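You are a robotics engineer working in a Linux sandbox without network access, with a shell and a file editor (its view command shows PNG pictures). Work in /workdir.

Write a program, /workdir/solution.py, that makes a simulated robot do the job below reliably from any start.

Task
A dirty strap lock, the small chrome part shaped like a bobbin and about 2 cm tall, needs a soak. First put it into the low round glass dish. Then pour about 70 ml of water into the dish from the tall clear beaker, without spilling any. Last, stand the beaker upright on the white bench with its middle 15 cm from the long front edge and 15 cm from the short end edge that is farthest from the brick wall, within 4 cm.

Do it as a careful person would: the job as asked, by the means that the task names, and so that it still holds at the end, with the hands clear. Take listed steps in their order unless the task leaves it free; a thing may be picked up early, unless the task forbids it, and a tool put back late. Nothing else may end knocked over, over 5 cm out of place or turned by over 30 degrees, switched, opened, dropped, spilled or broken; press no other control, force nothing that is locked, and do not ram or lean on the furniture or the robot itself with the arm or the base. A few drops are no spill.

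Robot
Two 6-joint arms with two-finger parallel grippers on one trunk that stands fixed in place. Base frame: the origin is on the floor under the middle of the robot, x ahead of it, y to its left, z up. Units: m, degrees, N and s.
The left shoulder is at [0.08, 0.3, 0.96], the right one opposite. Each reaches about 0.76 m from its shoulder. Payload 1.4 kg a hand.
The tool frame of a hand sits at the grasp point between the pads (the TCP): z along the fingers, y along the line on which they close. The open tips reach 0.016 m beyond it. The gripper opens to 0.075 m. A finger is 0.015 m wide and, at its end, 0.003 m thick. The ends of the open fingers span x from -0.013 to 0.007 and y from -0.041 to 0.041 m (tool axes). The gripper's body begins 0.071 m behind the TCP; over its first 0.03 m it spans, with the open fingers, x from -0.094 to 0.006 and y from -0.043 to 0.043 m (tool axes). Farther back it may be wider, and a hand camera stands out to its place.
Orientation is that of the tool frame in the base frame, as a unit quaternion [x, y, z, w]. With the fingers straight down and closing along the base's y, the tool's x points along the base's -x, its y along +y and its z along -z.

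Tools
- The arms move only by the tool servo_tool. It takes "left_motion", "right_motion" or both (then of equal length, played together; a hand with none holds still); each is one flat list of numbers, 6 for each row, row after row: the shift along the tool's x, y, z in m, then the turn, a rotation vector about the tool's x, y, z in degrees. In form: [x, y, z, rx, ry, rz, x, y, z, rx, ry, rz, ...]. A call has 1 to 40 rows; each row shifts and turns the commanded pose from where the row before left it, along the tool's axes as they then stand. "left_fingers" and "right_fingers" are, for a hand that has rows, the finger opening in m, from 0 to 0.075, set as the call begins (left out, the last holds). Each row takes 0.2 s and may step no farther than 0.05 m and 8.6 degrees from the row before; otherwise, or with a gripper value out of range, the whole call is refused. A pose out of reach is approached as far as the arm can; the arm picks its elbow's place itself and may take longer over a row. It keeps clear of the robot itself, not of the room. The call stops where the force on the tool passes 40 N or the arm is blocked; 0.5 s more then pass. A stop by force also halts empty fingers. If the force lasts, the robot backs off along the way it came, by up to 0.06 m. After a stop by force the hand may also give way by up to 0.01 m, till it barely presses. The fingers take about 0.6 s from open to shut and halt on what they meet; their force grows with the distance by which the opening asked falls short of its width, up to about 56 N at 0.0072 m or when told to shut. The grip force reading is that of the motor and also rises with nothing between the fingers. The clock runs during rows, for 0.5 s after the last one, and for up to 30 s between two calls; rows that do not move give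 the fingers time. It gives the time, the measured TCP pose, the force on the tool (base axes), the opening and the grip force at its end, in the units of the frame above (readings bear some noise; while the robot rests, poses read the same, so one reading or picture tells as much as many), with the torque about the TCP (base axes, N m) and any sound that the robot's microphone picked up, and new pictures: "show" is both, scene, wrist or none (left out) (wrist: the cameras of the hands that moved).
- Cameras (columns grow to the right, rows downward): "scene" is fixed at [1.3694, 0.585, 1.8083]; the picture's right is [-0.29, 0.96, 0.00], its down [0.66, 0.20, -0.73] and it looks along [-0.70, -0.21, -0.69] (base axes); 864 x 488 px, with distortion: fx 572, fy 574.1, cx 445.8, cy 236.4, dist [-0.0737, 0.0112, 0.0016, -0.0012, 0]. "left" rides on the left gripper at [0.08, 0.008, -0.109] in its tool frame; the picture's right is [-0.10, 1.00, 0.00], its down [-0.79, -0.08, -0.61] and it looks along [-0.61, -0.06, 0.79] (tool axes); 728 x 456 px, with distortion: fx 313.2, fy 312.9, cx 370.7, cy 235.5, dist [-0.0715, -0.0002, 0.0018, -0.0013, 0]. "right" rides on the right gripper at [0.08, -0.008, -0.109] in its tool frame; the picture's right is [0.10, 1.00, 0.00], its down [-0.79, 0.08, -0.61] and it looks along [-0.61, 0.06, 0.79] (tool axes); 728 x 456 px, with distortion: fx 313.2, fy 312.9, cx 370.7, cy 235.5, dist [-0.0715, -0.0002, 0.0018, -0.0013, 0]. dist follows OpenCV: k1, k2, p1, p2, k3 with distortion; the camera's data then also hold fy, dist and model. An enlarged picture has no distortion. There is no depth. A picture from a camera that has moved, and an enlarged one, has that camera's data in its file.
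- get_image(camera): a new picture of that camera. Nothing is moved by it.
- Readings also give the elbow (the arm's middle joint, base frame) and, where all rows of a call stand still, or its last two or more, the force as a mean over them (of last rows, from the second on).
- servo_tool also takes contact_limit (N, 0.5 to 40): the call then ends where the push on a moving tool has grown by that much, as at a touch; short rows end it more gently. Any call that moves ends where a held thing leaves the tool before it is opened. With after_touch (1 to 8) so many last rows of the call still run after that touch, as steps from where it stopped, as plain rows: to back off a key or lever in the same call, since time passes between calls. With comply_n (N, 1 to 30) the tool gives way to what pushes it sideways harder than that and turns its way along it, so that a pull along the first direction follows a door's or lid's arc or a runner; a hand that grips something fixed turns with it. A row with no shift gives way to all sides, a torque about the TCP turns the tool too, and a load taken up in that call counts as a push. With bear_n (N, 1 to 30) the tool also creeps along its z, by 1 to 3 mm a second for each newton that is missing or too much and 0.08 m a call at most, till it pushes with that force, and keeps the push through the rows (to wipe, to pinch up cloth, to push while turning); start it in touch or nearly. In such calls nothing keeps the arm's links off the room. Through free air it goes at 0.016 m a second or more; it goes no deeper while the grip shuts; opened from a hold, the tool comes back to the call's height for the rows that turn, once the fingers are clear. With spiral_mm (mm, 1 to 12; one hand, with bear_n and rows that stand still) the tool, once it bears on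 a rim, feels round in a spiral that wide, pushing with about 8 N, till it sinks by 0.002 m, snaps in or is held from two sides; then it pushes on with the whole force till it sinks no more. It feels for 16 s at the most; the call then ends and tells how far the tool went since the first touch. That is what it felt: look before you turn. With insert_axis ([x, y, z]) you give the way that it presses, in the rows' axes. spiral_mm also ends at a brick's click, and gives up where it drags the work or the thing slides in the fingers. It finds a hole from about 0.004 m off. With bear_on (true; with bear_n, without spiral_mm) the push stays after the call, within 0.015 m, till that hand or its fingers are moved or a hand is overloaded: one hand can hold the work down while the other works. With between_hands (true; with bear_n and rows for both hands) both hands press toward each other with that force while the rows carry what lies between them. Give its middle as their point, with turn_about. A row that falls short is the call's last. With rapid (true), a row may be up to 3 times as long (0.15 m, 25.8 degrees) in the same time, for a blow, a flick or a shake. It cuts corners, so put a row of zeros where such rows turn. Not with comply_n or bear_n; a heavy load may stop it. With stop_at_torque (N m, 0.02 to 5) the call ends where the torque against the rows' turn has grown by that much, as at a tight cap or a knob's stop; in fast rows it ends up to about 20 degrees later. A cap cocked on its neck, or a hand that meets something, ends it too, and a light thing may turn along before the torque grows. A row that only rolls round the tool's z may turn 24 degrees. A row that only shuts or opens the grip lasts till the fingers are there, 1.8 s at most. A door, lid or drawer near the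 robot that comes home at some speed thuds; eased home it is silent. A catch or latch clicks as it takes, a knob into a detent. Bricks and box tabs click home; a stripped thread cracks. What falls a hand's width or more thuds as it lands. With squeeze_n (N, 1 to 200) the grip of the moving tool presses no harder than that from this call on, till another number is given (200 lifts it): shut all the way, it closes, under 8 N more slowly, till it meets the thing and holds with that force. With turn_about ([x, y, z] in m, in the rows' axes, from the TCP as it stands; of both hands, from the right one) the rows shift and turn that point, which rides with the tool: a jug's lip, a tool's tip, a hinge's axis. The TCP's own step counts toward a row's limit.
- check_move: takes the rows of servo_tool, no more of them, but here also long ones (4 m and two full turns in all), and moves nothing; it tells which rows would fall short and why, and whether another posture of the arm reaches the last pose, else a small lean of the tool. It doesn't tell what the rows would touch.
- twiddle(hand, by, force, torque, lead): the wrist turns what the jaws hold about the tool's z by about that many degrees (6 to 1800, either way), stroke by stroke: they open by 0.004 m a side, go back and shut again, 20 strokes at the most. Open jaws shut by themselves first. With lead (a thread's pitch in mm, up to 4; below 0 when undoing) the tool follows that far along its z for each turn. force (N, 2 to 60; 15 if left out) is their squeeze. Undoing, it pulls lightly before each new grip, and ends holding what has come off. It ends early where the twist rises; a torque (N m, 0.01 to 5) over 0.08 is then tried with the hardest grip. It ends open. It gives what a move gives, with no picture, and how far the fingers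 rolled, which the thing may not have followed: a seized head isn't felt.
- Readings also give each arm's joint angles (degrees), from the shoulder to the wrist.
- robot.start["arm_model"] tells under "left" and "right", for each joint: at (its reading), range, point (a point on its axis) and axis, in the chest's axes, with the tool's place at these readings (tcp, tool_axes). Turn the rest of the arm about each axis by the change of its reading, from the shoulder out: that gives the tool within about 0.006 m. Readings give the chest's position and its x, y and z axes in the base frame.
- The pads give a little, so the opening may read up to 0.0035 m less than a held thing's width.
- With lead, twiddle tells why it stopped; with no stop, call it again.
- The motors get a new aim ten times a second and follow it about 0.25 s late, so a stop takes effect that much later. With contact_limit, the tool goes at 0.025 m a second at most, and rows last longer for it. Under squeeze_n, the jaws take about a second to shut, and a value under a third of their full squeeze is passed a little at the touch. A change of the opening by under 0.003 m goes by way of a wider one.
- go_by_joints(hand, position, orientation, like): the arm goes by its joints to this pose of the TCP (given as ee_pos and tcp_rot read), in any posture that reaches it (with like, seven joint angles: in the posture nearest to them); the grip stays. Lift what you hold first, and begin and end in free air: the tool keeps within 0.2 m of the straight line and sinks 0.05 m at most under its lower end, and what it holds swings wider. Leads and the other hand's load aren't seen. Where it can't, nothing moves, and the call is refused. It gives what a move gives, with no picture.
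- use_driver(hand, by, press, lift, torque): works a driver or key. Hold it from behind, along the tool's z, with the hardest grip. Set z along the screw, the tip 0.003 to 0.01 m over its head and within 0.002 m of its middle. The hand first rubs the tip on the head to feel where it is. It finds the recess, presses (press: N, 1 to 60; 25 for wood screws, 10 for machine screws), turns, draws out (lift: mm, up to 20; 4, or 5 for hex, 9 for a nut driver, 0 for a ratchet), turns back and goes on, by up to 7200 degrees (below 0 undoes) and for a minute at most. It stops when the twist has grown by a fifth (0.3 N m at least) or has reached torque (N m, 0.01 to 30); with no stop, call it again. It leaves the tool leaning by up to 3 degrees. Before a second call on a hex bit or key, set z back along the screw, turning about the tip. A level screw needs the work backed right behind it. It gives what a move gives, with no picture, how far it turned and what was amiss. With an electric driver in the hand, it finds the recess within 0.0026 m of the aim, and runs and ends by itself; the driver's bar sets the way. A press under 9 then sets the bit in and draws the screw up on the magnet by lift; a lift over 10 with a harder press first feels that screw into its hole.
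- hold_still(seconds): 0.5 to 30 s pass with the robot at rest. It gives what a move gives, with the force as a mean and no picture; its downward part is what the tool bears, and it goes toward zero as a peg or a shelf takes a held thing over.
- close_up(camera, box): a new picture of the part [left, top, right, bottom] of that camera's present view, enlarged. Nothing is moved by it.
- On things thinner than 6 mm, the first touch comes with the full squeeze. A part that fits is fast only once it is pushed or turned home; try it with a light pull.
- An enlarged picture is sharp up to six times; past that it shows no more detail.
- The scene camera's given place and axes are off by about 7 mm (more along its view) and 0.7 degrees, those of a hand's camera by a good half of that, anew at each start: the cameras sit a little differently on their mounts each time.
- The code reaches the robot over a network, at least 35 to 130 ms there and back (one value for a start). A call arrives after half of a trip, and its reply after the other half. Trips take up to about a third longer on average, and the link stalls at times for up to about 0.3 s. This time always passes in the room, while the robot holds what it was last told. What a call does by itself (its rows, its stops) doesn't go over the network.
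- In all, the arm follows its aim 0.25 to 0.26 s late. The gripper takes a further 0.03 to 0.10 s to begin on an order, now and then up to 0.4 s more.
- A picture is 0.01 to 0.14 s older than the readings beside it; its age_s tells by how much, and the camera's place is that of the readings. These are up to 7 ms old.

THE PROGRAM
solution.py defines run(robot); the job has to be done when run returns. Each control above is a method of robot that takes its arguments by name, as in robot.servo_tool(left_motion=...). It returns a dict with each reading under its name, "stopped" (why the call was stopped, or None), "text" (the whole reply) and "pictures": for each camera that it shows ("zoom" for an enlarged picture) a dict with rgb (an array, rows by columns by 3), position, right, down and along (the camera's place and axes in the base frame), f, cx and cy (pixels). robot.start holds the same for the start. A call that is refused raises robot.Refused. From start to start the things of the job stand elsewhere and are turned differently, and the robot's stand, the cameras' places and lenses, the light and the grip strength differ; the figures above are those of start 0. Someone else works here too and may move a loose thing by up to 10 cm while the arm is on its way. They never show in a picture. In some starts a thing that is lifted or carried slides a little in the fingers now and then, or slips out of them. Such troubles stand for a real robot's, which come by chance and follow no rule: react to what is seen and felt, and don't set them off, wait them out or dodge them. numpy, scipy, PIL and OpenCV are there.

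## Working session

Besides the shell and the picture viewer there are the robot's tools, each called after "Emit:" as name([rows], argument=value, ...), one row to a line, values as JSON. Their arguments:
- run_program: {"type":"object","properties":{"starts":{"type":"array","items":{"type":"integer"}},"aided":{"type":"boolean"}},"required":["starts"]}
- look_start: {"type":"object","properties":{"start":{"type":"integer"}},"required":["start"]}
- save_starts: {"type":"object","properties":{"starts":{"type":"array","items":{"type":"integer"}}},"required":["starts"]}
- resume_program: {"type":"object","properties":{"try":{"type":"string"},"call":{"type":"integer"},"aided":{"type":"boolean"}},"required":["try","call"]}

Start 0 reads:
t: 0.0
left_ee_pos: [0.3969, 0.3024, 0.8853]
left_tcp_rot: [0.0, 1.0, 0.004, 0.001]
left_force: [-0.6, 0.6, 0.4]
left_ft_torque: [0.01, -0.06, -0.01]
left_finger_gap: 0.0747
left_gripper_force: 0.0
left_joint angles: [-0.2, 26.7, 0.0, 93.3, 59.9, 90.4, -0.3]
left_elbow: [0.1974, 0.3012, 1.195]
right_ee_pos: [0.3971, -0.2989, 0.8846]
right_tcp_rot: [-0.003, 1.0, 0.003, 0.001]
right_force: [0.0, -0.2, 0.3]
right_ft_torque: [0.02, 0.01, -0.01]
right_finger_gap: 0.0748
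right_gripper_force: 0.1
right_joint angles: [0.0, 26.7, 0.0, 93.4, 59.8, 89.6, -0.3]
right_elbow: [0.1948, -0.2976, 1.1966]
chest position: [0.0001, -0.0, 0.9599]
chest axes: [[1.0, 0.0, 0.0], [0.0, 1.0, 0.0], [0.0, 0.0, 1.0]]
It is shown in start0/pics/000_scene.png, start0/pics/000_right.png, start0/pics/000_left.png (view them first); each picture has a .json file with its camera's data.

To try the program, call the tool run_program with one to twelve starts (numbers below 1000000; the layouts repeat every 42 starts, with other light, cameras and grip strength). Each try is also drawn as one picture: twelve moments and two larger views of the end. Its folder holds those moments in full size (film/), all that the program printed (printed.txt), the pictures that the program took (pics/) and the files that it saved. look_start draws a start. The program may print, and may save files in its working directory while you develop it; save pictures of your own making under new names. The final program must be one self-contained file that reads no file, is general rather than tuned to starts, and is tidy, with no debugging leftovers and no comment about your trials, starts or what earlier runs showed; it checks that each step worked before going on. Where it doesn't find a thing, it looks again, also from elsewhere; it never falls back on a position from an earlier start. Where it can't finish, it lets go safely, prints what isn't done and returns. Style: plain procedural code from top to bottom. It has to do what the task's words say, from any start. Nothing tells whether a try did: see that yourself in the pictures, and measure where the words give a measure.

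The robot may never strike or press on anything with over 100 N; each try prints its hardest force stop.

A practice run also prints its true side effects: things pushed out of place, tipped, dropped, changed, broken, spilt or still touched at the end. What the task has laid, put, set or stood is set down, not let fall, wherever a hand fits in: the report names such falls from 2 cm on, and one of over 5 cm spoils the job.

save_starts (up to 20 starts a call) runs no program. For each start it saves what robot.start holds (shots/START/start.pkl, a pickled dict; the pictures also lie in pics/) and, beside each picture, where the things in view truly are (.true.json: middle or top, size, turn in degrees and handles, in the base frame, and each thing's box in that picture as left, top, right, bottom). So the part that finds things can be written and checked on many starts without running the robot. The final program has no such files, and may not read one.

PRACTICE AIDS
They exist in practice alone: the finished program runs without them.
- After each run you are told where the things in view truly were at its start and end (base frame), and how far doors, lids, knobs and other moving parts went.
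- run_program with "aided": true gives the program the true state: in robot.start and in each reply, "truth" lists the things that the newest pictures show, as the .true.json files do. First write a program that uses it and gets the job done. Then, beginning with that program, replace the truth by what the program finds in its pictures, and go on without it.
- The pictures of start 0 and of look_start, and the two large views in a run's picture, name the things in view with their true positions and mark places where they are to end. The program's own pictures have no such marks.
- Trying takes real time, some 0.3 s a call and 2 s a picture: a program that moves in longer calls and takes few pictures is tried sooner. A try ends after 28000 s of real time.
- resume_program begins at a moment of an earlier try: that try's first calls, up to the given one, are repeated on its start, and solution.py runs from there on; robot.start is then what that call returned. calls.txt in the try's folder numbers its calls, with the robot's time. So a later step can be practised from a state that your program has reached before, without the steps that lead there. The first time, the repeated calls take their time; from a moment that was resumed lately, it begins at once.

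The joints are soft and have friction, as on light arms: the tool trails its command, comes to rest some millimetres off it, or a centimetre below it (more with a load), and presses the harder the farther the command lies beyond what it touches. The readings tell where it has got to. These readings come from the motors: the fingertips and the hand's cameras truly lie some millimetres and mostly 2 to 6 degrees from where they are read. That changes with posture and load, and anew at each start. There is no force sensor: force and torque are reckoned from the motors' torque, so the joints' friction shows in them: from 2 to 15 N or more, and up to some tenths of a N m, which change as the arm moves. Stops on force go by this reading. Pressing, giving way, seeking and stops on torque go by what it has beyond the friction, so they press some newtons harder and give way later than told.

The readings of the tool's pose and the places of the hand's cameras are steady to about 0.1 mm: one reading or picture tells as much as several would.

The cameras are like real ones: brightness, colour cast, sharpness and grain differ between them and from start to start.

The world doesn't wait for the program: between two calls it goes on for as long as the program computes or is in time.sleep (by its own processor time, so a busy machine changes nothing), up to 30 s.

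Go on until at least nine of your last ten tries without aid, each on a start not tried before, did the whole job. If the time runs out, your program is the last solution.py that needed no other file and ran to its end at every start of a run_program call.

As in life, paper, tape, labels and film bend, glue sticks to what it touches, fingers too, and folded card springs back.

```bash
cd /workdir && ls -laR . | head -50 && for f in start0/pics/*.json; do echo $f; cat $f; echo; done; nproc; free -g; python3 -c "import cv2, scipy, numpy; print(cv2.__version__, scipy.__version__, numpy.__version__)"
```

```text
.:
total 16
drwxr-xr-x  4 agent agent 4096 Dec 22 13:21 .
drwxr-xr-x 22 root  root  4096 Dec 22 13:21 ..
drwxr-xr-x  2 agent agent 4096 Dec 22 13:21 pics
drwxr-xr-x  3 agent agent 4096 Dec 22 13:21 start0

./pics:
total 8
drwxr-xr-x 2 agent agent 4096 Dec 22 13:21 .
drwxr-xr-x 4 agent agent 4096 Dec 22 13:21 ..

./start0:
total 12
drwxr-xr-x 3 agent agent 4096 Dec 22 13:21 .
drwxr-xr-x 4 agent agent 4096 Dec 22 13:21 ..
drwxr-xr-x 2 agent agent 4096 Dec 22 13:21 pics

./start0/pics:
total 1276
drwxr-xr-x 2 agent agent   4096 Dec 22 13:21 .
drwxr-xr-x 3 agent agent   4096 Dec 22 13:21 ..
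-rw-r--r-- 1 agent agent    279 Jan  1  1970 000_left.json
-rw-r--r-- 1 agent agent 363830 Jan  1  1970 000_left.png
-rw-r--r-- 1 agent agent    278 Jan  1  1970 000_right.json
-rw-r--r-- 1 agent agent 362832 Jan  1  1970 000_right.png
-rw-r--r-- 1 agent agent    275 Jan  1  1970 000_scene.json
-rw-r--r-- 1 agent agent 555243 Jan  1  1970 000_scene.png
start0/pics/000_left.json
{"position": [0.3173, 0.3091, 0.9943], "right": [0.0969, 0.9953, 0.0067], "down": [0.7855, -0.0806, 0.6136], "along": [0.6112, -0.0542, -0.7896], "f": 313.2, "cx": 370.7, "cy": 235.5, "fy": 312.9, "dist": [-0.0715, -0.0002, 0.0018, -0.0013, 0], "model": "radial", "age_s": 0.028}
start0/pics/000_right.json
{"position": [0.3177, -0.3081, 0.9933], "right": [-0.1044, 0.9946, 0.0064], "down": [0.7851, 0.0785, 0.6144], "along": [0.6106, 0.0692, -0.789], "f": 313.2, "cx": 370.7, "cy": 235.5, "fy": 312.9, "dist": [-0.0715, -0.0002, 0.0018, -0.0013, 0], "model": "radial", "age_s": 0.016}
start0/pics/000_scene.json
{"position": [1.3694, 0.585, 1.8083], "right": [-0.2863, 0.9581, 0.0], "down": [0.6574, 0.1965, -0.7274], "along": [-0.697, -0.2083, -0.6862], "f": 572.0, "cx": 445.8, "cy": 236.4, "fy": 574.1, "dist": [-0.0737, 0.0112, 0.0016, -0.0012, 0], "model": "radial", "age_s": 0.018}
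2
               total        used        free      shared  buff/cache   available
Mem:               3           0           3           0           0           3
Swap:              0           0           0
4.12.0 1.16.1 2.3.5
```

View /workdir/start0/pics/000_scene.png

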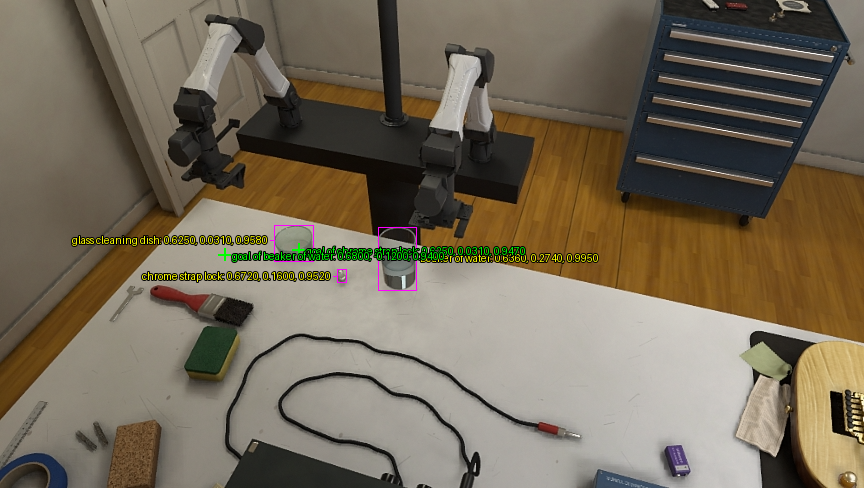

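View /workdir/start0/pics/000_right.png

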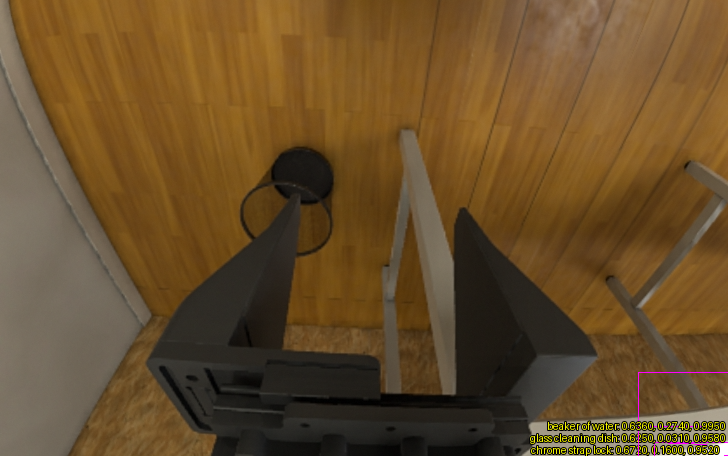

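View /workdir/start0/pics/000_left.png

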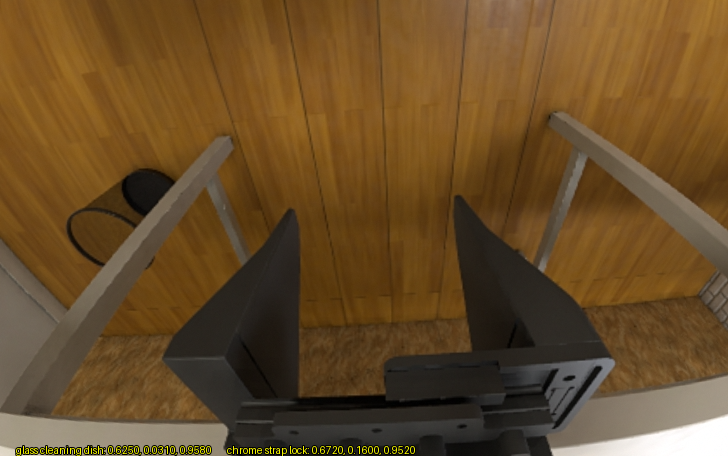

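Emit:
save_starts(starts=[0,1,2,3,4,5,6,7,8,9,10,11,12,13,14,15,16,17,18,19])

```text
shots/0: start.pkl, pics/000_scene.true.json, pics/000_right.true.json, pics/000_left.true.json
shots/1: start.pkl, pics/000_scene.true.json, pics/000_right.true.json, pics/000_left.true.json
shots/2: start.pkl, pics/000_scene.true.json, pics/000_right.true.json, pics/000_left.true.json
shots/3: start.pkl, pics/000_scene.true.json, pics/000_right.true.json, pics/000_left.true.json
shots/4: start.pkl, pics/000_scene.true.json, pics/000_right.true.json, pics/000_left.true.json
shots/5: start.pkl, pics/000_scene.true.json, pics/000_right.true.json, pics/000_left.true.json
shots/6: start.pkl, pics/000_scene.true.json, pics/000_right.true.json, pics/000_left.true.json
shots/7: start.pkl, pics/000_scene.true.json, pics/000_right.true.json, pics/000_left.true.json
shots/8: start.pkl, pics/000_scene.true.json, pics/000_right.true.json, pics/000_left.true.json
shots/9: start.pkl, pics/000_scene.true.json, pics/000_right.true.json, pics/000_left.true.json
shots/10: start.pkl, pics/000_scene.true.json, pics/000_right.true.json, pics/000_left.true.json
shots/11: start.pkl, pics/000_scene.true.json, pics/000_right.true.json, pics/000_left.true.json
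shots/12: start.pkl, pics/000_scene.true.json, pics/000_right.true.json, pics/000_left.true.json
shots/13: start.pkl, pics/000_scene.true.json, pics/000_right.true.json, pics/000_left.true.json
shots/14: start.pkl, pics/000_scene.true.json, pics/000_right.true.json, pics/000_left.true.json
shots/15: start.pkl, pics/000_scene.true.json, pics/000_right.true.json, pics/000_left.true.json
shots/16: start.pkl, pics/000_scene.true.json, pics/000_right.true.json, pics/000_left.true.json
shots/17: start.pkl, pics/000_scene.true.json, pics/000_right.true.json, pics/000_left.true.json
shots/18: start.pkl, pics/000_scene.true.json, pics/000_right.true.json, pics/000_left.true.json
shots/19: start.pkl, pics/000_scene.true.json, pics/000_right.true.json, pics/000_left.true.json
```

Emit:
look_start(start=1)

```text
t: 0.0
left_ee_pos: [0.3027, 0.3024, 0.8918]
left_tcp_rot: [-0.001, 1.0, 0.003, -0.006]
left_force: [-0.8, -0.6, 0.1]
left_ft_torque: [0.02, 0.01, 0.04]
left_finger_gap: 0.0749
left_gripper_force: 0.0
left_joint angles: [-0.3, 7.4, 0.0, 117.3, 56.0, 90.3, -0.2]
left_elbow: [0.1141, 0.2993, 1.2222]
right_ee_pos: [0.3062, -0.2997, 0.8845]
right_tcp_rot: [-0.002, 1.0, 0.004, 0.002]
right_force: [0.3, -0.4, -0.1]
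right_ft_torque: [0.01, -0.04, -0.01]
right_finger_gap: 0.075
right_gripper_force: 0.0
right_joint angles: [-0.2, 7.9, 0.0, 118.4, 53.5, 89.5, -0.4]
right_elbow: [0.1166, -0.3014, 1.2233]
chest position: [0.0001, -0.0001, 0.9601]
chest axes: [[1.0, 0.0, 0.0], [0.0, 1.0, 0.0], [0.0, 0.0, 1.0]]
pictures: runs/002_start1/pics/000_scene.png, runs/002_start1/pics/000_right.png, runs/002_start1/pics/000_left.png
```

Emit:
save_starts(starts=[20,21,22,23,24,25,26,27,28,29,30,31,32,33,34,35,36,37,38,39])

```text
shots/20: start.pkl, pics/000_scene.true.json, pics/000_right.true.json, pics/000_left.true.json
shots/21: start.pkl, pics/000_scene.true.json, pics/000_right.true.json, pics/000_left.true.json
shots/22: start.pkl, pics/000_scene.true.json, pics/000_right.true.json, pics/000_left.true.json
shots/23: start.pkl, pics/000_scene.true.json, pics/000_right.true.json, pics/000_left.true.json
shots/24: start.pkl, pics/000_scene.true.json, pics/000_right.true.json, pics/000_left.true.json
shots/25: start.pkl, pics/000_scene.true.json, pics/000_right.true.json, pics/000_left.true.json
shots/26: start.pkl, pics/000_scene.true.json, pics/000_right.true.json, pics/000_left.true.json
shots/27: start.pkl, pics/000_scene.true.json, pics/000_right.true.json, pics/000_left.true.json
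shots/28: start.pkl, pics/000_scene.true.json, pics/000_right.true.json, pics/000_left.true.json
shots/29: start.pkl, pics/000_scene.true.json, pics/000_right.true.json, pics/000_left.true.json
shots/30: start.pkl, pics/000_scene.true.json, pics/000_right.true.json, pics/000_left.true.json
shots/31: start.pkl, pics/000_scene.true.json, pics/000_right.true.json, pics/000_left.true.json
shots/32: start.pkl, pics/000_scene.true.json, pics/000_right.true.json, pics/000_left.true.json
shots/33: start.pkl, pics/000_scene.true.json, pics/000_right.true.json, pics/000_left.true.json
shots/34: start.pkl, pics/000_scene.true.json, pics/000_right.true.json, pics/000_left.true.json
shots/35: start.pkl, pics/000_scene.true.json, pics/000_right.true.json, pics/000_left.true.json
shots/36: start.pkl, pics/000_scene.true.json, pics/000_right.true.json, pics/000_left.true.json
shots/37: start.pkl, pics/000_scene.true.json, pics/000_right.true.json, pics/000_left.true.json
shots/38: start.pkl, pics/000_scene.true.json, pics/000_right.true.json, pics/000_left.true.json
shots/39: start.pkl, pics/000_scene.true.json, pics/000_right.true.json, pics/000_left.true.json
```

```bash
cd /workdir && ls -R shots/1 runs; cat shots/0/pics/000_scene.true.json; echo; cat shots/1/pics/000_scene.true.json; echo; python3 -c "
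import pickle,pprint
d=pickle.load(open('shots/1/start.pkl','rb'))
for k,v in d.items():
    if k=='pictures':
        for c,p in v.items(): print(c,{a:(b if a!='rgb' else b.shape) for a,b in p.items()})
    else: print(k, repr(v))
"
```

```text
runs:
002_start1

runs/002_start1:
pics

runs/002_start1/pics:
000_left.json
000_left.png
000_right.json
000_right.png
000_scene.json
000_scene.png

shots/1:
pics
start.pkl

shots/1/pics:
000_left.json
000_left.png
000_left.true.json
000_right.json
000_right.png
000_right.true.json
000_scene.json
000_scene.png
000_scene.true.json
{"time_s": 0.0, "things": [{"name": "chrome strap lock", "centre": [0.672, 0.16, 0.952], "size": [0.018, 0.018, 0.024], "yaw": 163.0, "tilt": 0, "foot_top_z": [0.94, 0.964], "box": [337, 269, 346, 282]}, {"name": "glass cleaning dish", "centre": [0.625, 0.031, 0.958], "size": [0.08, 0.078, 0.035], "yaw": 33.0, "tilt": 0, "foot_top_z": [0.94, 0.975], "box": [274, 225, 313, 261]}, {"name": "beaker of water", "centre": [0.636, 0.274, 0.995], "size": [0.072, 0.07, 0.11], "yaw": -97.0, "tilt": 0, "foot_top_z": [0.94, 1.05], "box": [378, 227, 416, 290]}, {"name": "bench front strip", "top": [0.665, 0.33, 0.94], "size": [0.23, 1.1], "yaw": 0.0}]}
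{"time_s": 0.0, "things": [{"name": "chrome strap lock", "centre": [0.524, 0.079, 0.952], "size": [0.018, 0.018, 0.024], "yaw": 35.0, "tilt": 0, "foot_top_z": [0.94, 0.964], "box": [441, 216, 449, 226]}, {"name": "glass cleaning dish", "centre": [0.534, -0.067, 0.958], "size": [0.08, 0.078, 0.035], "yaw": -114.0, "tilt": 0, "foot_top_z": [0.94, 0.975], "box": [392, 245, 428, 283]}, {"name": "beaker of water", "centre": [0.613, 0.08, 0.995], "size": [0.072, 0.07, 0.11], "yaw": -156.0, "tilt": 0, "foot_top_z": [0.94, 1.05], "box": [461, 200, 495, 253]}, {"name": "bench front strip", "top": [0.615, 0.18, 0.94], "size": [0.23, 1.1], "yaw": 0.0}]}
stopped None
text 't: 0.0\nleft_ee_pos: [0.3027, 0.3024, 0.8918]\nleft_tcp_rot: [-0.001, 1.0, 0.003, -0.006]\nleft_force: [-0.8, -0.6, 0.1]\nleft_ft_torque: [0.02, 0.01, 0.04]\nleft_finger_gap: 0.0749\nleft_gripper_force: 0.0\nleft_joint angles: [-0.3, 7.4, 0.0, 117.3, 56.0, 90.3, -0.2]\nleft_elbow: [0.1141, 0.2993, 1.2222]\nright_ee_pos: [0.3062, -0.2997, 0.8845]\nright_tcp_rot: [-0.002, 1.0, 0.004, 0.002]\nright_force: [0.3, -0.4, -0.1]\nright_ft_torque: [0.01, -0.04, -0.01]\nright_finger_gap: 0.075\nright_gripper_force: 0.0\nright_joint angles: [-0.2, 7.9, 0.0, 118.4, 53.5, 89.5, -0.4]\nright_elbow: [0.1166, -0.3014, 1.2233]\nchest position: [0.0001, -0.0001, 0.9601]\nchest axes: [[1.0, 0.0, 0.0], [0.0, 1.0, 0.0], [0.0, 0.0, 1.0]]'
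t 0.0
left_ee_pos [0.3027, 0.3024, 0.8918]
left_tcp_rot [-0.001, 1.0, 0.003, -0.006]
left_force [-0.8, -0.6, 0.1]
left_ft_torque [0.02, 0.01, 0.04]
left_finger_gap 0.0749
left_gripper_force 0.0
left_joint angles [-0.3, 7.4, 0.0, 117.3, 56.0, 90.3, -0.2]
left_elbow [0.1141, 0.2993, 1.2222]
right_ee_pos [0.3062, -0.2997, 0.8845]
right_tcp_rot [-0.002, 1.0, 0.004, 0.002]
right_force [0.3, -0.4, -0.1]
right_ft_torque [0.01, -0.04, -0.01]
right_finger_gap 0.075
right_gripper_force 0.0
right_joint angles [-0.2, 7.9, 0.0, 118.4, 53.5, 89.5, -0.4]
right_elbow [0.1166, -0.3014, 1.2233]
chest position [0.0001, -0.0001, 0.9601]
chest axes [[1.0, 0.0, 0.0], [0.0, 1.0, 0.0], [0.0, 0.0, 1.0]]
scene {'position': array([ 1.0348, -0.5895,  2.1596]), 'right': array([0.8119, 0.5838, 0.    ]), 'down': array([ 0.4843, -0.6735, -0.5584]), 'along': array([-0.326 ,  0.4534, -0.8296]), 'f': 624.7, 'cx': 445.8, 'cy': 236.4, 'fy': 627.0, 'dist': array([-0.0737,  0.0112,  0.0016, -0.0012,  0.    ]), 'model': 'radial', 'age_s': 0.083, 'rgb': (488, 864, 3)}
right {'position': array([ 0.2263, -0.3079,  0.9932]), 'right': array([-0.099 ,  0.995 ,  0.0086]), 'down': array([0.7853, 0.0729, 0.6148]), 'along': array([ 0.6111,  0.0677, -0.7887]), 'f': 313.2, 'cx': 370.7, 'cy': 235.5, 'fy': 312.9, 'dist': array([-0.0715, -0.0002,  0.0018, -0.0013,  0.    ]), 'model': 'radial', 'age_s': 0.02, 'rgb': (456, 728, 3)}
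left {'position': array([0.2246, 0.3095, 1.0018]), 'right': array([0.0979, 0.9952, 0.0041]), 'down': array([ 0.7952, -0.0808,  0.6009]), 'along': array([ 0.5984, -0.0556, -0.7993]), 'f': 313.2, 'cx': 370.7, 'cy': 235.5, 'fy': 312.9, 'dist': array([-0.0715, -0.0002,  0.0018, -0.0013,  0.    ]), 'model': 'radial', 'age_s': 0.043, 'rgb': (456, 728, 3)}
arm_model {'left': {'at': [-0.3, 7.41, 0.0, 117.34, 55.95, 90.31, -0.25], 'range': [[-148.0, 173.0], [-88.0, 118.0], [0.0, 0.0], [2.0, 175.0], [-88.0, 88.0], [2.0, 178.0], [-118.0, 118.0]], 'point': [[0.06, 0.3, -0.0409], [0.08, 0.3001, 0.0], [0.08, 0.3001, 0.0], [0.114, 0.3003, 0.2618], [0.3495, 0.3015, 0.1715], [0.3881, 0.3017, 0.097], [0.3482, 0.3017, 0.0622]], 'axis': [[0.0, 0.0, -1.0], [-0.0052, 1.0, 0.0], [0.0, 0.0, 0.0], [-0.0052, 1.0, 0.0], [-0.0052, 1.0, 0.0], [0.9999, 0.0052, -0.0122], [0.0122, -0.0054, 0.9999]], 'slides': [False, False, False, False, False, False, False], 'tcp': [0.3026, 0.3024, -0.0683], 'tool_axes': [[-0.9999, -0.0009, 0.0122], [-0.0008, 1.0, 0.0054], [-0.0122, 0.0054, -0.9999]]}, 'right': {'at': [-0.2, 7.89, 0.0, 118.38, 53.52, 89.5, -0.37], 'range': [[-148.0, 173.0], [-88.0, 118.0], [0.0, 0.0], [2.0, 175.0], [-88.0, 88.0], [2.0, 178.0], [-118.0, 118.0]], 'point': [[0.06, -0.3, -0.0409], [0.08, -0.3, 0.0], [0.08, -0.3, 0.0], [0.1162, -0.3002, 0.2615], [0.3492, -0.301, 0.1649], [0.389, -0.3011, 0.0911], [0.3497, -0.3007, 0.0556]], 'axis': [[0.0, 0.0, 1.0], [0.0034, 1.0, 0.0], [0.0, 0.0, 0.0], [0.0034, 1.0, 0.0], [0.0034, 1.0, 0.0], [-1.0, 0.0034, -0.0038], [0.0038, 0.0086, -1.0]], 'slides': [False, False, False, False, False, False, False], 'tcp': [0.3062, -0.2997, -0.0755], 'tool_axes': [[-1.0, -0.003, -0.0038], [-0.0031, 1.0, 0.0086], [0.0038, 0.0086, -1.0]]}}
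```

View /workdir/runs/002_start1/pics/000_scene.png

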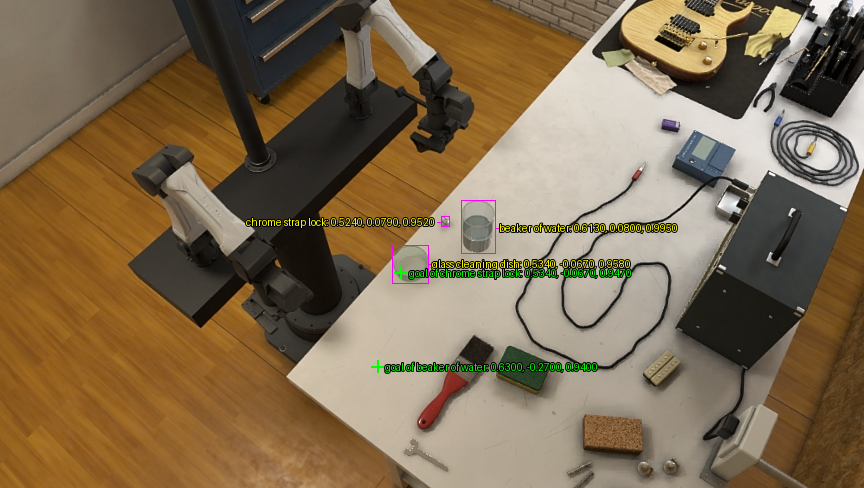

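Emit:
save_starts(starts=[40,41,42,43,44,45,46,47,48,49,50,51,52,53,54,55,56,57,58,59])

```text
shots/40: start.pkl, pics/000_scene.true.json, pics/000_right.true.json, pics/000_left.true.json
shots/41: start.pkl, pics/000_scene.true.json, pics/000_right.true.json, pics/000_left.true.json
shots/42: start.pkl, pics/000_scene.true.json, pics/000_right.true.json, pics/000_left.true.json
shots/43: start.pkl, pics/000_scene.true.json, pics/000_right.true.json, pics/000_left.true.json
shots/44: start.pkl, pics/000_scene.true.json, pics/000_right.true.json, pics/000_left.true.json
shots/45: start.pkl, pics/000_scene.true.json, pics/000_right.true.json, pics/000_left.true.json
shots/46: start.pkl, pics/000_scene.true.json, pics/000_right.true.json, pics/000_left.true.json
shots/47: start.pkl, pics/000_scene.true.json, pics/000_right.true.json, pics/000_left.true.json
shots/48: start.pkl, pics/000_scene.true.json, pics/000_right.true.json, pics/000_left.true.json
shots/49: start.pkl, pics/000_scene.true.json, pics/000_right.true.json, pics/000_left.true.json
shots/50: start.pkl, pics/000_scene.true.json, pics/000_right.true.json, pics/000_left.true.json
shots/51: start.pkl, pics/000_scene.true.json, pics/000_right.true.json, pics/000_left.true.json
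shots/52: start.pkl, pics/000_scene.true.json, pics/000_right.true.json, pics/000_left.true.json
shots/53: start.pkl, pics/000_scene.true.json, pics/000_right.true.json, pics/000_left.true.json
shots/54: start.pkl, pics/000_scene.true.json, pics/000_right.true.json, pics/000_left.true.json
shots/55: start.pkl, pics/000_scene.true.json, pics/000_right.true.json, pics/000_left.true.json
shots/56: start.pkl, pics/000_scene.true.json, pics/000_right.true.json, pics/000_left.true.json
shots/57: start.pkl, pics/000_scene.true.json, pics/000_right.true.json, pics/000_left.true.json
shots/58: start.pkl, pics/000_scene.true.json, pics/000_right.true.json, pics/000_left.true.json
shots/59: start.pkl, pics/000_scene.true.json, pics/000_right.true.json, pics/000_left.true.json
```

```bash
cd /workdir && mkdir -p dev && cat > dev/survey.py <<'E'
import json,pickle,numpy as np,cv2,os
ims=[]
for s in range(60):
    if not os.path.exists(f'shots/{s}/start.pkl'): continue
    d=pickle.load(open(f'shots/{s}/start.pkl','rb'))
    t=json.load(open(f'shots/{s}/pics/000_scene.true.json'))['things']
    T={x['name']:x for x in t}
    p=d['pictures']['scene']
    print(s,*[ (k[:6],v.get('centre',v.get('top')),v['size'] if s<3 or k[:5]=='xxx' else '',v.get('tilt',v.get('yaw'))) for k,v in T.items()], np.round(p['position'],2),p['f'],d['left_ee_pos'])
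    im=p['rgb'][:,:,::-1].copy()
    cv2.putText(im,str(s),(10,40),0,1.3,(0,0,255),3)
    ims.append(cv2.resize(im,(648,366),interpolation=cv2.INTER_AREA))
for k in range(0,len(ims),12):
    g=ims[k:k+12]
    while len(g)<12: g.append(g[0]*0)
    cv2.imwrite(f'dev/sheet{k//12}.jpg',np.vstack([np.hstack(g[i:i+3]) for i in range(0,12,3)]))
E
python3 dev/survey.py
```

```text
0 ('chrome', [0.672, 0.16, 0.952], [0.018, 0.018, 0.024], 0) ('glass ', [0.625, 0.031, 0.958], [0.08, 0.078, 0.035], 0) ('beaker', [0.636, 0.274, 0.995], [0.072, 0.07, 0.11], 0) ('bench ', [0.665, 0.33, 0.94], [0.23, 1.1], 0.0) [1.37 0.58 1.81] 572.0 [0.3969, 0.3024, 0.8853]
1 ('chrome', [0.524, 0.079, 0.952], [0.018, 0.018, 0.024], 0) ('glass ', [0.534, -0.067, 0.958], [0.08, 0.078, 0.035], 0) ('beaker', [0.613, 0.08, 0.995], [0.072, 0.07, 0.11], 0) ('bench ', [0.615, 0.18, 0.94], [0.23, 1.1], 0.0) [ 1.03 -0.59  2.16] 624.7 [0.3027, 0.3024, 0.8918]
2 ('chrome', [0.555, -0.029, 0.952], [0.018, 0.018, 0.024], 0) ('glass ', [0.692, 0.029, 0.958], [0.08, 0.078, 0.035], 0) ('beaker', [0.59, 0.197, 0.995], [0.072, 0.07, 0.11], 0) ('bench ', [0.615, 0.18, 0.94], [0.23, 1.1], 0.0) [ 0.89 -0.65  1.64] 571.2 [0.3066, 0.3012, 0.8849]
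3 ('chrome', [0.445, 0.136, 0.952], '', 0) ('glass ', [0.501, -0.042, 0.958], '', 0) ('beaker', [0.605, 0.222, 0.995], '', 0) ('bench ', [0.515, 0.28, 0.94], '', 0.0) ('open-e', [0.715, -0.279, 0.941], '', 0) ('dustin', [0.67, -0.13, 0.948], '', 0) [1.03 0.45 2.01] 557.9 [0.2368, 0.4633, 1.0346]
4 ('chrome', [0.594, 0.227, 0.952], '', 0) ('glass ', [0.443, 0.118, 0.958], '', 0) ('beaker', [0.493, 0.364, 0.995], '', 0) ('bench ', [0.515, 0.33, 0.94], '', 0.0) ('open-e', [0.715, -0.229, 0.941], '', 0) ('dustin', [0.67, -0.08, 0.948], '', 0) [ 0.83 -0.56  1.81] 624.7 [0.2366, 0.4636, 1.0347]
5 ('chrome', [0.443, 0.132, 0.952], '', 0) ('glass ', [0.489, -0.08, 0.958], '', 0) ('beaker', [0.547, 0.217, 0.995], '', 0) ('bench ', [0.515, 0.18, 0.94], '', 0.0) [ 0.04 -0.38  2.04] 612.0 [0.3094, 0.3002, 1.033]
6 ('chrome', [0.616, 0.222, 0.952], '', 0) ('glass ', [0.573, -0.015, 0.958], '', 0) ('beaker', [0.505, 0.259, 0.995], '', 0) ('bench ', [0.565, 0.33, 0.94], '', 0.0) [ 1.19 -0.35  1.63] 624.7 [0.3055, 0.3015, 0.8846]
7 ('chrome', [0.655, 0.128, 0.952], '', 0) ('glass ', [0.598, 0.03, 0.958], '', 0) ('beaker', [0.519, 0.169, 0.995], '', 0) ('bench ', [0.565, 0.28, 0.94], '', 0.0) [ 0.99 -0.13  1.96] 624.7 [0.3068, 0.3008, 0.8854]
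8 ('chrome', [0.61, 0.125, 0.952], '', 0) ('glass ', [0.697, -0.046, 0.958], '', 0) ('beaker', [0.678, 0.242, 0.995], '', 0) ('bench ', [0.615, 0.18, 0.94], '', 0.0) [ 0.07 -0.61  1.63] 470.5 [0.3072, 0.3, 0.8844]
9 ('chrome', [0.528, 0.015, 0.952], '', 0) ('glass ', [0.623, -0.108, 0.958], '', 0) ('beaker', [0.66, 0.01, 0.995], '', 0) ('bench ', [0.615, 0.08, 0.94], '', 0.0) [-0.   -0.38  1.91] 624.7 [0.3084, 0.2977, 0.8848]
10 ('chrome', [0.54, 0.202, 0.952], '', 0) ('glass ', [0.559, 0.013, 0.958], '', 0) ('beaker', [0.623, 0.237, 0.995], '', 0) ('bench ', [0.565, 0.23, 0.94], '', 0.0) ('dustin', [0.72, -0.18, 0.948], '', 0) [ 0.84 -0.57  1.68] 604.4 [0.3065, 0.3001, 0.885]
11 ('chrome', [0.525, 0.047, 0.952], '', 0) ('glass ', [0.554, -0.087, 0.958], '', 0) ('beaker', [0.596, 0.197, 0.995], '', 0) ('bench ', [0.565, 0.13, 0.94], '', 0.0) ('dustin', [0.72, -0.28, 0.948], '', 0) [0.02 0.58 1.94] 571.3 [0.3077, 0.3028, 0.8855]
12 ('chrome', [0.514, 0.168, 0.952], '', 0) ('glass ', [0.608, 0.033, 0.958], '', 0) ('beaker', [0.559, 0.391, 0.995], '', 0) ('open-e', [0.765, -0.179, 0.941], '', 0) ('dustin', [0.72, -0.03, 0.948], '', 0) [-0.    0.78  1.99] 624.7 [0.3055, 0.2981, 0.8842]
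13 ('chrome', [0.492, 0.062, 0.952], '', 0) ('glass ', [0.553, -0.025, 0.958], '', 0) ('beaker', [0.58, 0.156, 0.995], '', 0) ('bench ', [0.565, 0.23, 0.94], '', 0.0) ('dustin', [0.72, -0.18, 0.948], '', 0) [1.38 0.2  1.62] 597.2 [0.3066, 0.3004, 0.8856]
14 ('chrome', [0.515, -0.017, 0.952], '', 0) ('glass ', [0.599, -0.109, 0.958], '', 0) ('beaker', [0.626, 0.296, 0.995], '', 0) ('bench ', [0.565, 0.23, 0.94], '', 0.0) ('dustin', [0.72, -0.18, 0.948], '', 0) [-0.19 -0.67  1.95] 624.7 [0.3056, 0.2998, 0.8841]
15 ('chrome', [0.668, 0.303, 0.952], '', 0) ('glass ', [0.554, 0.082, 0.958], '', 0) ('beaker', [0.598, 0.341, 0.995], '', 0) ('bench ', [0.615, 0.38, 0.94], '', 0.0) ('open-e', [0.815, -0.179, 0.941], '', 0) [1.48 0.26 1.65] 624.7 [0.3065, 0.3003, 0.8849]
16 ('chrome', [0.552, 0.116, 0.952], '', 0) ('glass ', [0.581, 0.024, 0.958], '', 0) ('beaker', [0.622, 0.34, 0.995], '', 0) ('bench ', [0.565, 0.33, 0.94], '', 0.0) [-0.21  0.76  1.8 ] 624.7 [0.3047, 0.2997, 0.8844]
17 ('chrome', [0.519, 0.218, 0.952], '', 0) ('glass ', [0.667, 0.138, 0.958], '', 0) ('beaker', [0.597, 0.274, 0.995], '', 0) ('bench ', [0.615, 0.38, 0.94], '', 0.0) ('open-e', [0.815, -0.179, 0.941], '', 0) [0.18 1.23 1.66] 537.5 [0.3065, 0.3002, 0.8852]
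18 ('chrome', [0.468, -0.006, 0.952], '', 0) ('glass ', [0.619, -0.136, 0.958], '', 0) ('beaker', [0.637, 0.186, 0.995], '', 0) ('bench ', [0.565, 0.13, 0.94], '', 0.0) ('dustin', [0.72, -0.28, 0.948], '', 0) [-0.15 -0.47  1.74] 624.7 [0.3063, 0.3027, 0.8856]
19 ('chrome', [0.614, 0.107, 0.952], '', 0) ('glass ', [0.657, 0.209, 0.958], '', 0) ('beaker', [0.597, 0.349, 0.995], '', 0) ('bench ', [0.615, 0.33, 0.94], '', 0.0) [ 1.17 -0.16  1.88] 624.7 [0.3066, 0.2998, 0.885]
20 ('chrome', [0.547, 0.005, 0.952], '', 0) ('glass ', [0.578, -0.166, 0.958], '', 0) ('beaker', [0.768, 0.133, 0.995], '', 0) ('bench ', [0.774, 0.117, 0.94], '', -45.0) ('open-e', [0.521, -0.42, 0.941], '', 0) ('dustin', [0.594, -0.283, 0.948], '', 0) [ 0.84 -0.73  1.89] 624.7 [0.3103, 0.2982, 1.0328]
21 ('chrome', [0.467, 0.131, 0.952], '', 0) ('glass ', [0.578, 0.143, 0.958], '', 0) ('beaker', [0.592, 0.293, 0.995], '', 0) ('bench ', [0.565, 0.33, 0.94], '', 0.0) [ 0.73 -0.48  1.84] 611.8 [0.305, 0.2983, 0.8846]
22 ('chrome', [0.674, 0.096, 0.952], '', 0) ('glass ', [0.662, -0.097, 0.958], '', 0) ('beaker', [0.802, 0.166, 0.995], '', 0) ('bench ', [0.715, 0.18, 0.94], '', 0.0) [1.28 0.39 1.9 ] 532.1 [0.3975, 0.3012, 0.8852]
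23 ('chrome', [0.548, 0.157, 0.952], '', 0) ('glass ', [0.658, -0.036, 0.958], '', 0) ('beaker', [0.632, 0.101, 0.995], '', 0) ('bench ', [0.615, 0.18, 0.94], '', 0.0) [ 0.09 -0.97  1.8 ] 624.7 [0.3075, 0.3014, 0.8855]
24 ('chrome', [0.624, 0.247, 0.952], '', 0) ('glass ', [0.505, 0.083, 0.958], '', 0) ('beaker', [0.478, 0.238, 0.995], '', 0) ('bench ', [0.515, 0.38, 0.94], '', 0.0) ('open-e', [0.715, -0.179, 0.941], '', 0) ('dustin', [0.67, -0.03, 0.948], '', 0) [1.23 0.72 1.76] 551.5 [0.2363, 0.4622, 1.0339]
25 ('chrome', [0.468, 0.141, 0.952], '', 0) ('glass ', [0.562, 0.02, 0.958], '', 0) ('beaker', [0.618, 0.23, 0.995], '', 0) ('bench ', [0.565, 0.33, 0.94], '', 0.0) [ 0.41 -0.49  1.88] 516.3 [0.3064, 0.3, 0.8847]
26 ('chrome', [0.584, -0.07, 0.952], '', 0) ('glass ', [0.712, 0.024, 0.958], '', 0) ('beaker', [0.619, 0.141, 0.995], '', 0) ('bench ', [0.615, 0.18, 0.94], '', 0.0) [ 0.64 -0.63  2.24] 611.5 [0.3058, 0.3003, 0.8855]
27 ('chrome', [0.428, 0.054, 0.952], '', 0) ('glass ', [0.494, -0.031, 0.958], '', 0) ('beaker', [0.51, 0.142, 0.995], '', 0) ('bench ', [0.515, 0.18, 0.94], '', 0.0) [ 0.59 -0.72  1.81] 603.8 [0.3062, 0.3016, 1.0331]
28 ('chrome', [0.509, -0.004, 0.952], '', 0) ('glass ', [0.548, -0.079, 0.958], '', 0) ('beaker', [0.676, 0.168, 0.995], '', 0) ('bench ', [0.615, 0.18, 0.94], '', 0.0) [ 0.27 -0.52  1.88] 507.7 [0.306, 0.2981, 0.8846]
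29 ('chrome', [0.528, 0.134, 0.952], '', 0) ('glass ', [0.578, -0.052, 0.958], '', 0) ('beaker', [0.652, 0.327, 0.995], '', 0) ('bench ', [0.565, 0.28, 0.94], '', 0.0) [ 1.15 -0.72  1.9 ] 624.7 [0.3038, 0.3, 0.8863]
30 ('chrome', [0.607, 0.147, 0.952], '', 0) ('glass ', [0.479, 0.03, 0.958], '', 0) ('beaker', [0.433, 0.211, 0.995], '', 0) ('bench ', [0.515, 0.28, 0.94], '', 0.0) ('open-e', [0.715, -0.279, 0.941], '', 0) ('dustin', [0.67, -0.13, 0.948], '', 0) [ 0.94 -0.38  1.89] 624.7 [0.2364, 0.4628, 1.0348]
31 ('chrome', [0.488, 0.205, 0.952], '', 0) ('glass ', [0.511, -0.021, 0.958], '', 0) ('beaker', [0.542, 0.271, 0.995], '', 0) ('bench ', [0.565, 0.23, 0.94], '', 0.0) ('dustin', [0.72, -0.18, 0.948], '', 0) [ 0.33 -0.66  1.64] 496.3 [0.3065, 0.3009, 0.8844]
32 ('chrome', [0.501, 0.179, 0.952], '', 0) ('glass ', [0.616, 0.02, 0.958], '', 0) ('beaker', [0.6, 0.297, 0.995], '', 0) ('bench ', [0.565, 0.33, 0.94], '', 0.0) [ 0.95 -0.28  1.9 ] 624.7 [0.3078, 0.2995, 0.8852]
33 ('chrome', [0.599, -0.162, 0.952], '', 0) ('glass ', [0.687, -0.053, 0.958], '', 0) ('beaker', [0.698, 0.069, 0.995], '', 0) ('bench ', [0.615, 0.08, 0.94], '', 0.0) [ 0.24 -0.75  1.69] 511.9 [0.3059, 0.3001, 0.8852]
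34 ('chrome', [0.564, 0.113, 0.952], '', 0) ('glass ', [0.564, -0.046, 0.958], '', 0) ('beaker', [0.702, 0.027, 0.995], '', 0) ('bench ', [0.615, 0.18, 0.94], '', 0.0) [-0.05 -0.51  1.65] 517.4 [0.3064, 0.3023, 0.8854]
35 ('chrome', [0.804, 0.091, 0.952], '', 0) ('glass ', [0.752, -0.006, 0.958], '', 0) ('beaker', [0.824, 0.196, 0.995], '', 0) ('bench ', [0.916, 0.187, 0.94], '', -45.0) ('open-e', [0.662, -0.349, 0.941], '', 0) ('dustin', [0.735, -0.212, 0.948], '', 0) [ 1.54 -0.29  1.78] 597.2 [0.3974, 0.2977, 0.8851]
36 ('chrome', [0.586, 0.076, 0.952], '', 0) ('glass ', [0.625, -0.131, 0.958], '', 0) ('beaker', [0.711, 0.161, 0.995], '', 0) ('bench ', [0.615, 0.18, 0.94], '', 0.0) [ 0.13 -0.32  1.94] 599.4 [0.306, 0.301, 0.8843]
37 ('chrome', [0.658, 0.245, 0.952], '', 0) ('glass ', [0.489, 0.074, 0.958], '', 0) ('beaker', [0.497, 0.247, 0.995], '', 0) ('bench ', [0.565, 0.33, 0.94], '', 0.0) [ 1.09 -0.38  1.69] 624.7 [0.3065, 0.2998, 0.8853]
38 ('chrome', [0.532, -0.01, 0.952], '', 0) ('glass ', [0.453, -0.081, 0.958], '', 0) ('beaker', [0.56, 0.247, 0.995], '', 0) ('bench ', [0.465, 0.23, 0.94], '', 0.0) ('open-e', [0.665, -0.329, 0.941], '', 0) ('red le', [0.68, 0.542, 0.947], '', 90) [ 1.05 -0.34  1.88] 624.7 [0.3055, 0.3002, 1.0333]
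39 ('chrome', [0.514, 0.133, 0.952], '', 0) ('glass ', [0.586, 0.121, 0.958], '', 0) ('beaker', [0.57, 0.351, 0.995], '', 0) ('bench ', [0.565, 0.33, 0.94], '', 0.0) [1.38 0.01 1.65] 624.7 [0.3058, 0.2981, 0.8851]
40 ('chrome', [0.499, 0.206, 0.952], '', 0) ('glass ', [0.588, 0.187, 0.958], '', 0) ('beaker', [0.587, 0.319, 0.995], '', 0) ('bench ', [0.565, 0.33, 0.94], '', 0.0) [ 0.21 -0.37  1.94] 530.5 [0.3058, 0.3017, 0.8854]
41 ('chrome', [0.582, 0.206, 0.952], '', 0) ('glass ', [0.677, 0.221, 0.958], '', 0) ('beaker', [0.636, 0.363, 0.995], '', 0) ('bench ', [0.615, 0.38, 0.94], '', 0.0) ('open-e', [0.815, -0.179, 0.941], '', 0) [0.07 0.94 1.91] 595.3 [0.3066, 0.3004, 0.8849]
42 ('chrome', [0.672, 0.16, 0.952], '', 0) ('glass ', [0.625, 0.031, 0.958], '', 0) ('beaker', [0.636, 0.274, 0.995], '', 0) ('bench ', [0.665, 0.33, 0.94], '', 0.0) [ 1.37 -0.23  1.66] 624.7 [0.3968, 0.2976, 0.8848]
43 ('chrome', [0.524, 0.079, 0.952], '', 0) ('glass ', [0.534, -0.067, 0.958], '', 0) ('beaker', [0.613, 0.08, 0.995], '', 0) ('bench ', [0.615, 0.18, 0.94], '', 0.0) [ 0.15 -0.68  1.62] 516.3 [0.3047, 0.2983, 0.8922]
44 ('chrome', [0.555, -0.029, 0.952], '', 0) ('glass ', [0.692, 0.029, 0.958], '', 0) ('beaker', [0.59, 0.197, 0.995], '', 0) ('bench ', [0.615, 0.18, 0.94], '', 0.0) [1.16 0.43 1.91] 522.3 [0.3065, 0.3026, 0.885]
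45 ('chrome', [0.445, 0.136, 0.952], '', 0) ('glass ', [0.501, -0.042, 0.958], '', 0) ('beaker', [0.605, 0.222, 0.995], '', 0) ('open-e', [0.715, -0.279, 0.941], '', 0) ('dustin', [0.67, -0.13, 0.948], '', 0) [ 1.13 -0.47  1.64] 624.7 [0.238, 0.4617, 1.0341]
46 ('chrome', [0.594, 0.227, 0.952], '', 0) ('glass ', [0.443, 0.118, 0.958], '', 0) ('beaker', [0.493, 0.364, 0.995], '', 0) ('bench ', [0.515, 0.33, 0.94], '', 0.0) ('open-e', [0.715, -0.229, 0.941], '', 0) ('dustin', [0.67, -0.08, 0.948], '', 0) [ 1.2  -0.22  1.8 ] 624.7 [0.2366, 0.4634, 1.0347]
47 ('chrome', [0.443, 0.132, 0.952], '', 0) ('glass ', [0.489, -0.08, 0.958], '', 0) ('beaker', [0.547, 0.217, 0.995], '', 0) ('bench ', [0.515, 0.18, 0.94], '', 0.0) [ 0.91 -0.54  1.85] 624.7 [0.3092, 0.2995, 1.0334]
48 ('chrome', [0.616, 0.222, 0.952], '', 0) ('glass ', [0.573, -0.015, 0.958], '', 0) ('beaker', [0.505, 0.259, 0.995], '', 0) ('bench ', [0.565, 0.33, 0.94], '', 0.0) [1.25 0.43 1.86] 624.7 [0.3055, 0.2998, 0.8848]
49 ('chrome', [0.655, 0.128, 0.952], '', 0) ('glass ', [0.598, 0.03, 0.958], '', 0) ('beaker', [0.519, 0.169, 0.995], '', 0) ('bench ', [0.565, 0.28, 0.94], '', 0.0) [ 0.73 -0.38  1.92] 581.6 [0.306, 0.302, 0.8844]
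50 ('chrome', [0.61, 0.125, 0.952], '', 0) ('glass ', [0.697, -0.046, 0.958], '', 0) ('beaker', [0.678, 0.242, 0.995], '', 0) ('bench ', [0.615, 0.18, 0.94], '', 0.0) [ 0.11 -0.32  1.93] 593.1 [0.307, 0.2977, 0.8848]
51 ('chrome', [0.528, 0.015, 0.952], '', 0) ('glass ', [0.623, -0.108, 0.958], '', 0) ('beaker', [0.66, 0.01, 0.995], '', 0) ('bench ', [0.615, 0.08, 0.94], '', 0.0) [ 0.6  -0.68  1.84] 506.2 [0.3089, 0.3023, 0.8849]
52 ('chrome', [0.54, 0.202, 0.952], '', 0) ('glass ', [0.559, 0.013, 0.958], '', 0) ('beaker', [0.623, 0.237, 0.995], '', 0) ('bench ', [0.565, 0.23, 0.94], '', 0.0) ('dustin', [0.72, -0.18, 0.948], '', 0) [ 0.06 -0.68  2.08] 611.7 [0.3063, 0.2987, 0.8854]
53 ('chrome', [0.525, 0.047, 0.952], '', 0) ('glass ', [0.554, -0.087, 0.958], '', 0) ('beaker', [0.596, 0.197, 0.995], '', 0) ('bench ', [0.565, 0.13, 0.94], '', 0.0) ('dustin', [0.72, -0.28, 0.948], '', 0) [ 0.81 -0.48  1.89] 563.1 [0.3083, 0.3005, 0.885]
54 ('chrome', [0.514, 0.168, 0.952], '', 0) ('glass ', [0.608, 0.033, 0.958], '', 0) ('beaker', [0.559, 0.391, 0.995], '', 0) ('open-e', [0.765, -0.179, 0.941], '', 0) ('dustin', [0.72, -0.03, 0.948], '', 0) [-0.11  0.85  1.88] 624.7 [0.3057, 0.3006, 0.8845]
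55 ('chrome', [0.492, 0.062, 0.952], '', 0) ('glass ', [0.553, -0.025, 0.958], '', 0) ('beaker', [0.58, 0.156, 0.995], '', 0) ('bench ', [0.565, 0.23, 0.94], '', 0.0) ('dustin', [0.72, -0.18, 0.948], '', 0) [ 0.21 -0.6   1.71] 492.9 [0.3067, 0.3003, 0.8849]
56 ('chrome', [0.515, -0.017, 0.952], '', 0) ('glass ', [0.599, -0.109, 0.958], '', 0) ('beaker', [0.626, 0.296, 0.995], '', 0) ('bench ', [0.565, 0.23, 0.94], '', 0.0) ('dustin', [0.72, -0.18, 0.948], '', 0) [ 0.08 -0.46  1.8 ] 468.9 [0.3056, 0.3, 0.8847]
57 ('chrome', [0.668, 0.303, 0.952], '', 0) ('glass ', [0.554, 0.082, 0.958], '', 0) ('beaker', [0.598, 0.341, 0.995], '', 0) ('bench ', [0.615, 0.38, 0.94], '', 0.0) ('open-e', [0.815, -0.179, 0.941], '', 0) [ 1.34 -0.17  1.66] 624.7 [0.3064, 0.3004, 0.8852]
58 ('chrome', [0.552, 0.116, 0.952], '', 0) ('glass ', [0.581, 0.024, 0.958], '', 0) ('beaker', [0.622, 0.34, 0.995], '', 0) ('bench ', [0.565, 0.33, 0.94], '', 0.0) [ 0.2  -0.41  1.9 ] 546.5 [0.3049, 0.2998, 0.8842]
59 ('chrome', [0.519, 0.218, 0.952], '', 0) ('glass ', [0.667, 0.138, 0.958], '', 0) ('beaker', [0.597, 0.274, 0.995], '', 0) ('bench ', [0.615, 0.38, 0.94], '', 0.0) ('open-e', [0.815, -0.179, 0.941], '', 0) [ 0.13 -0.38  1.9 ] 612.4 [0.3063, 0.3005, 0.8851]
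```

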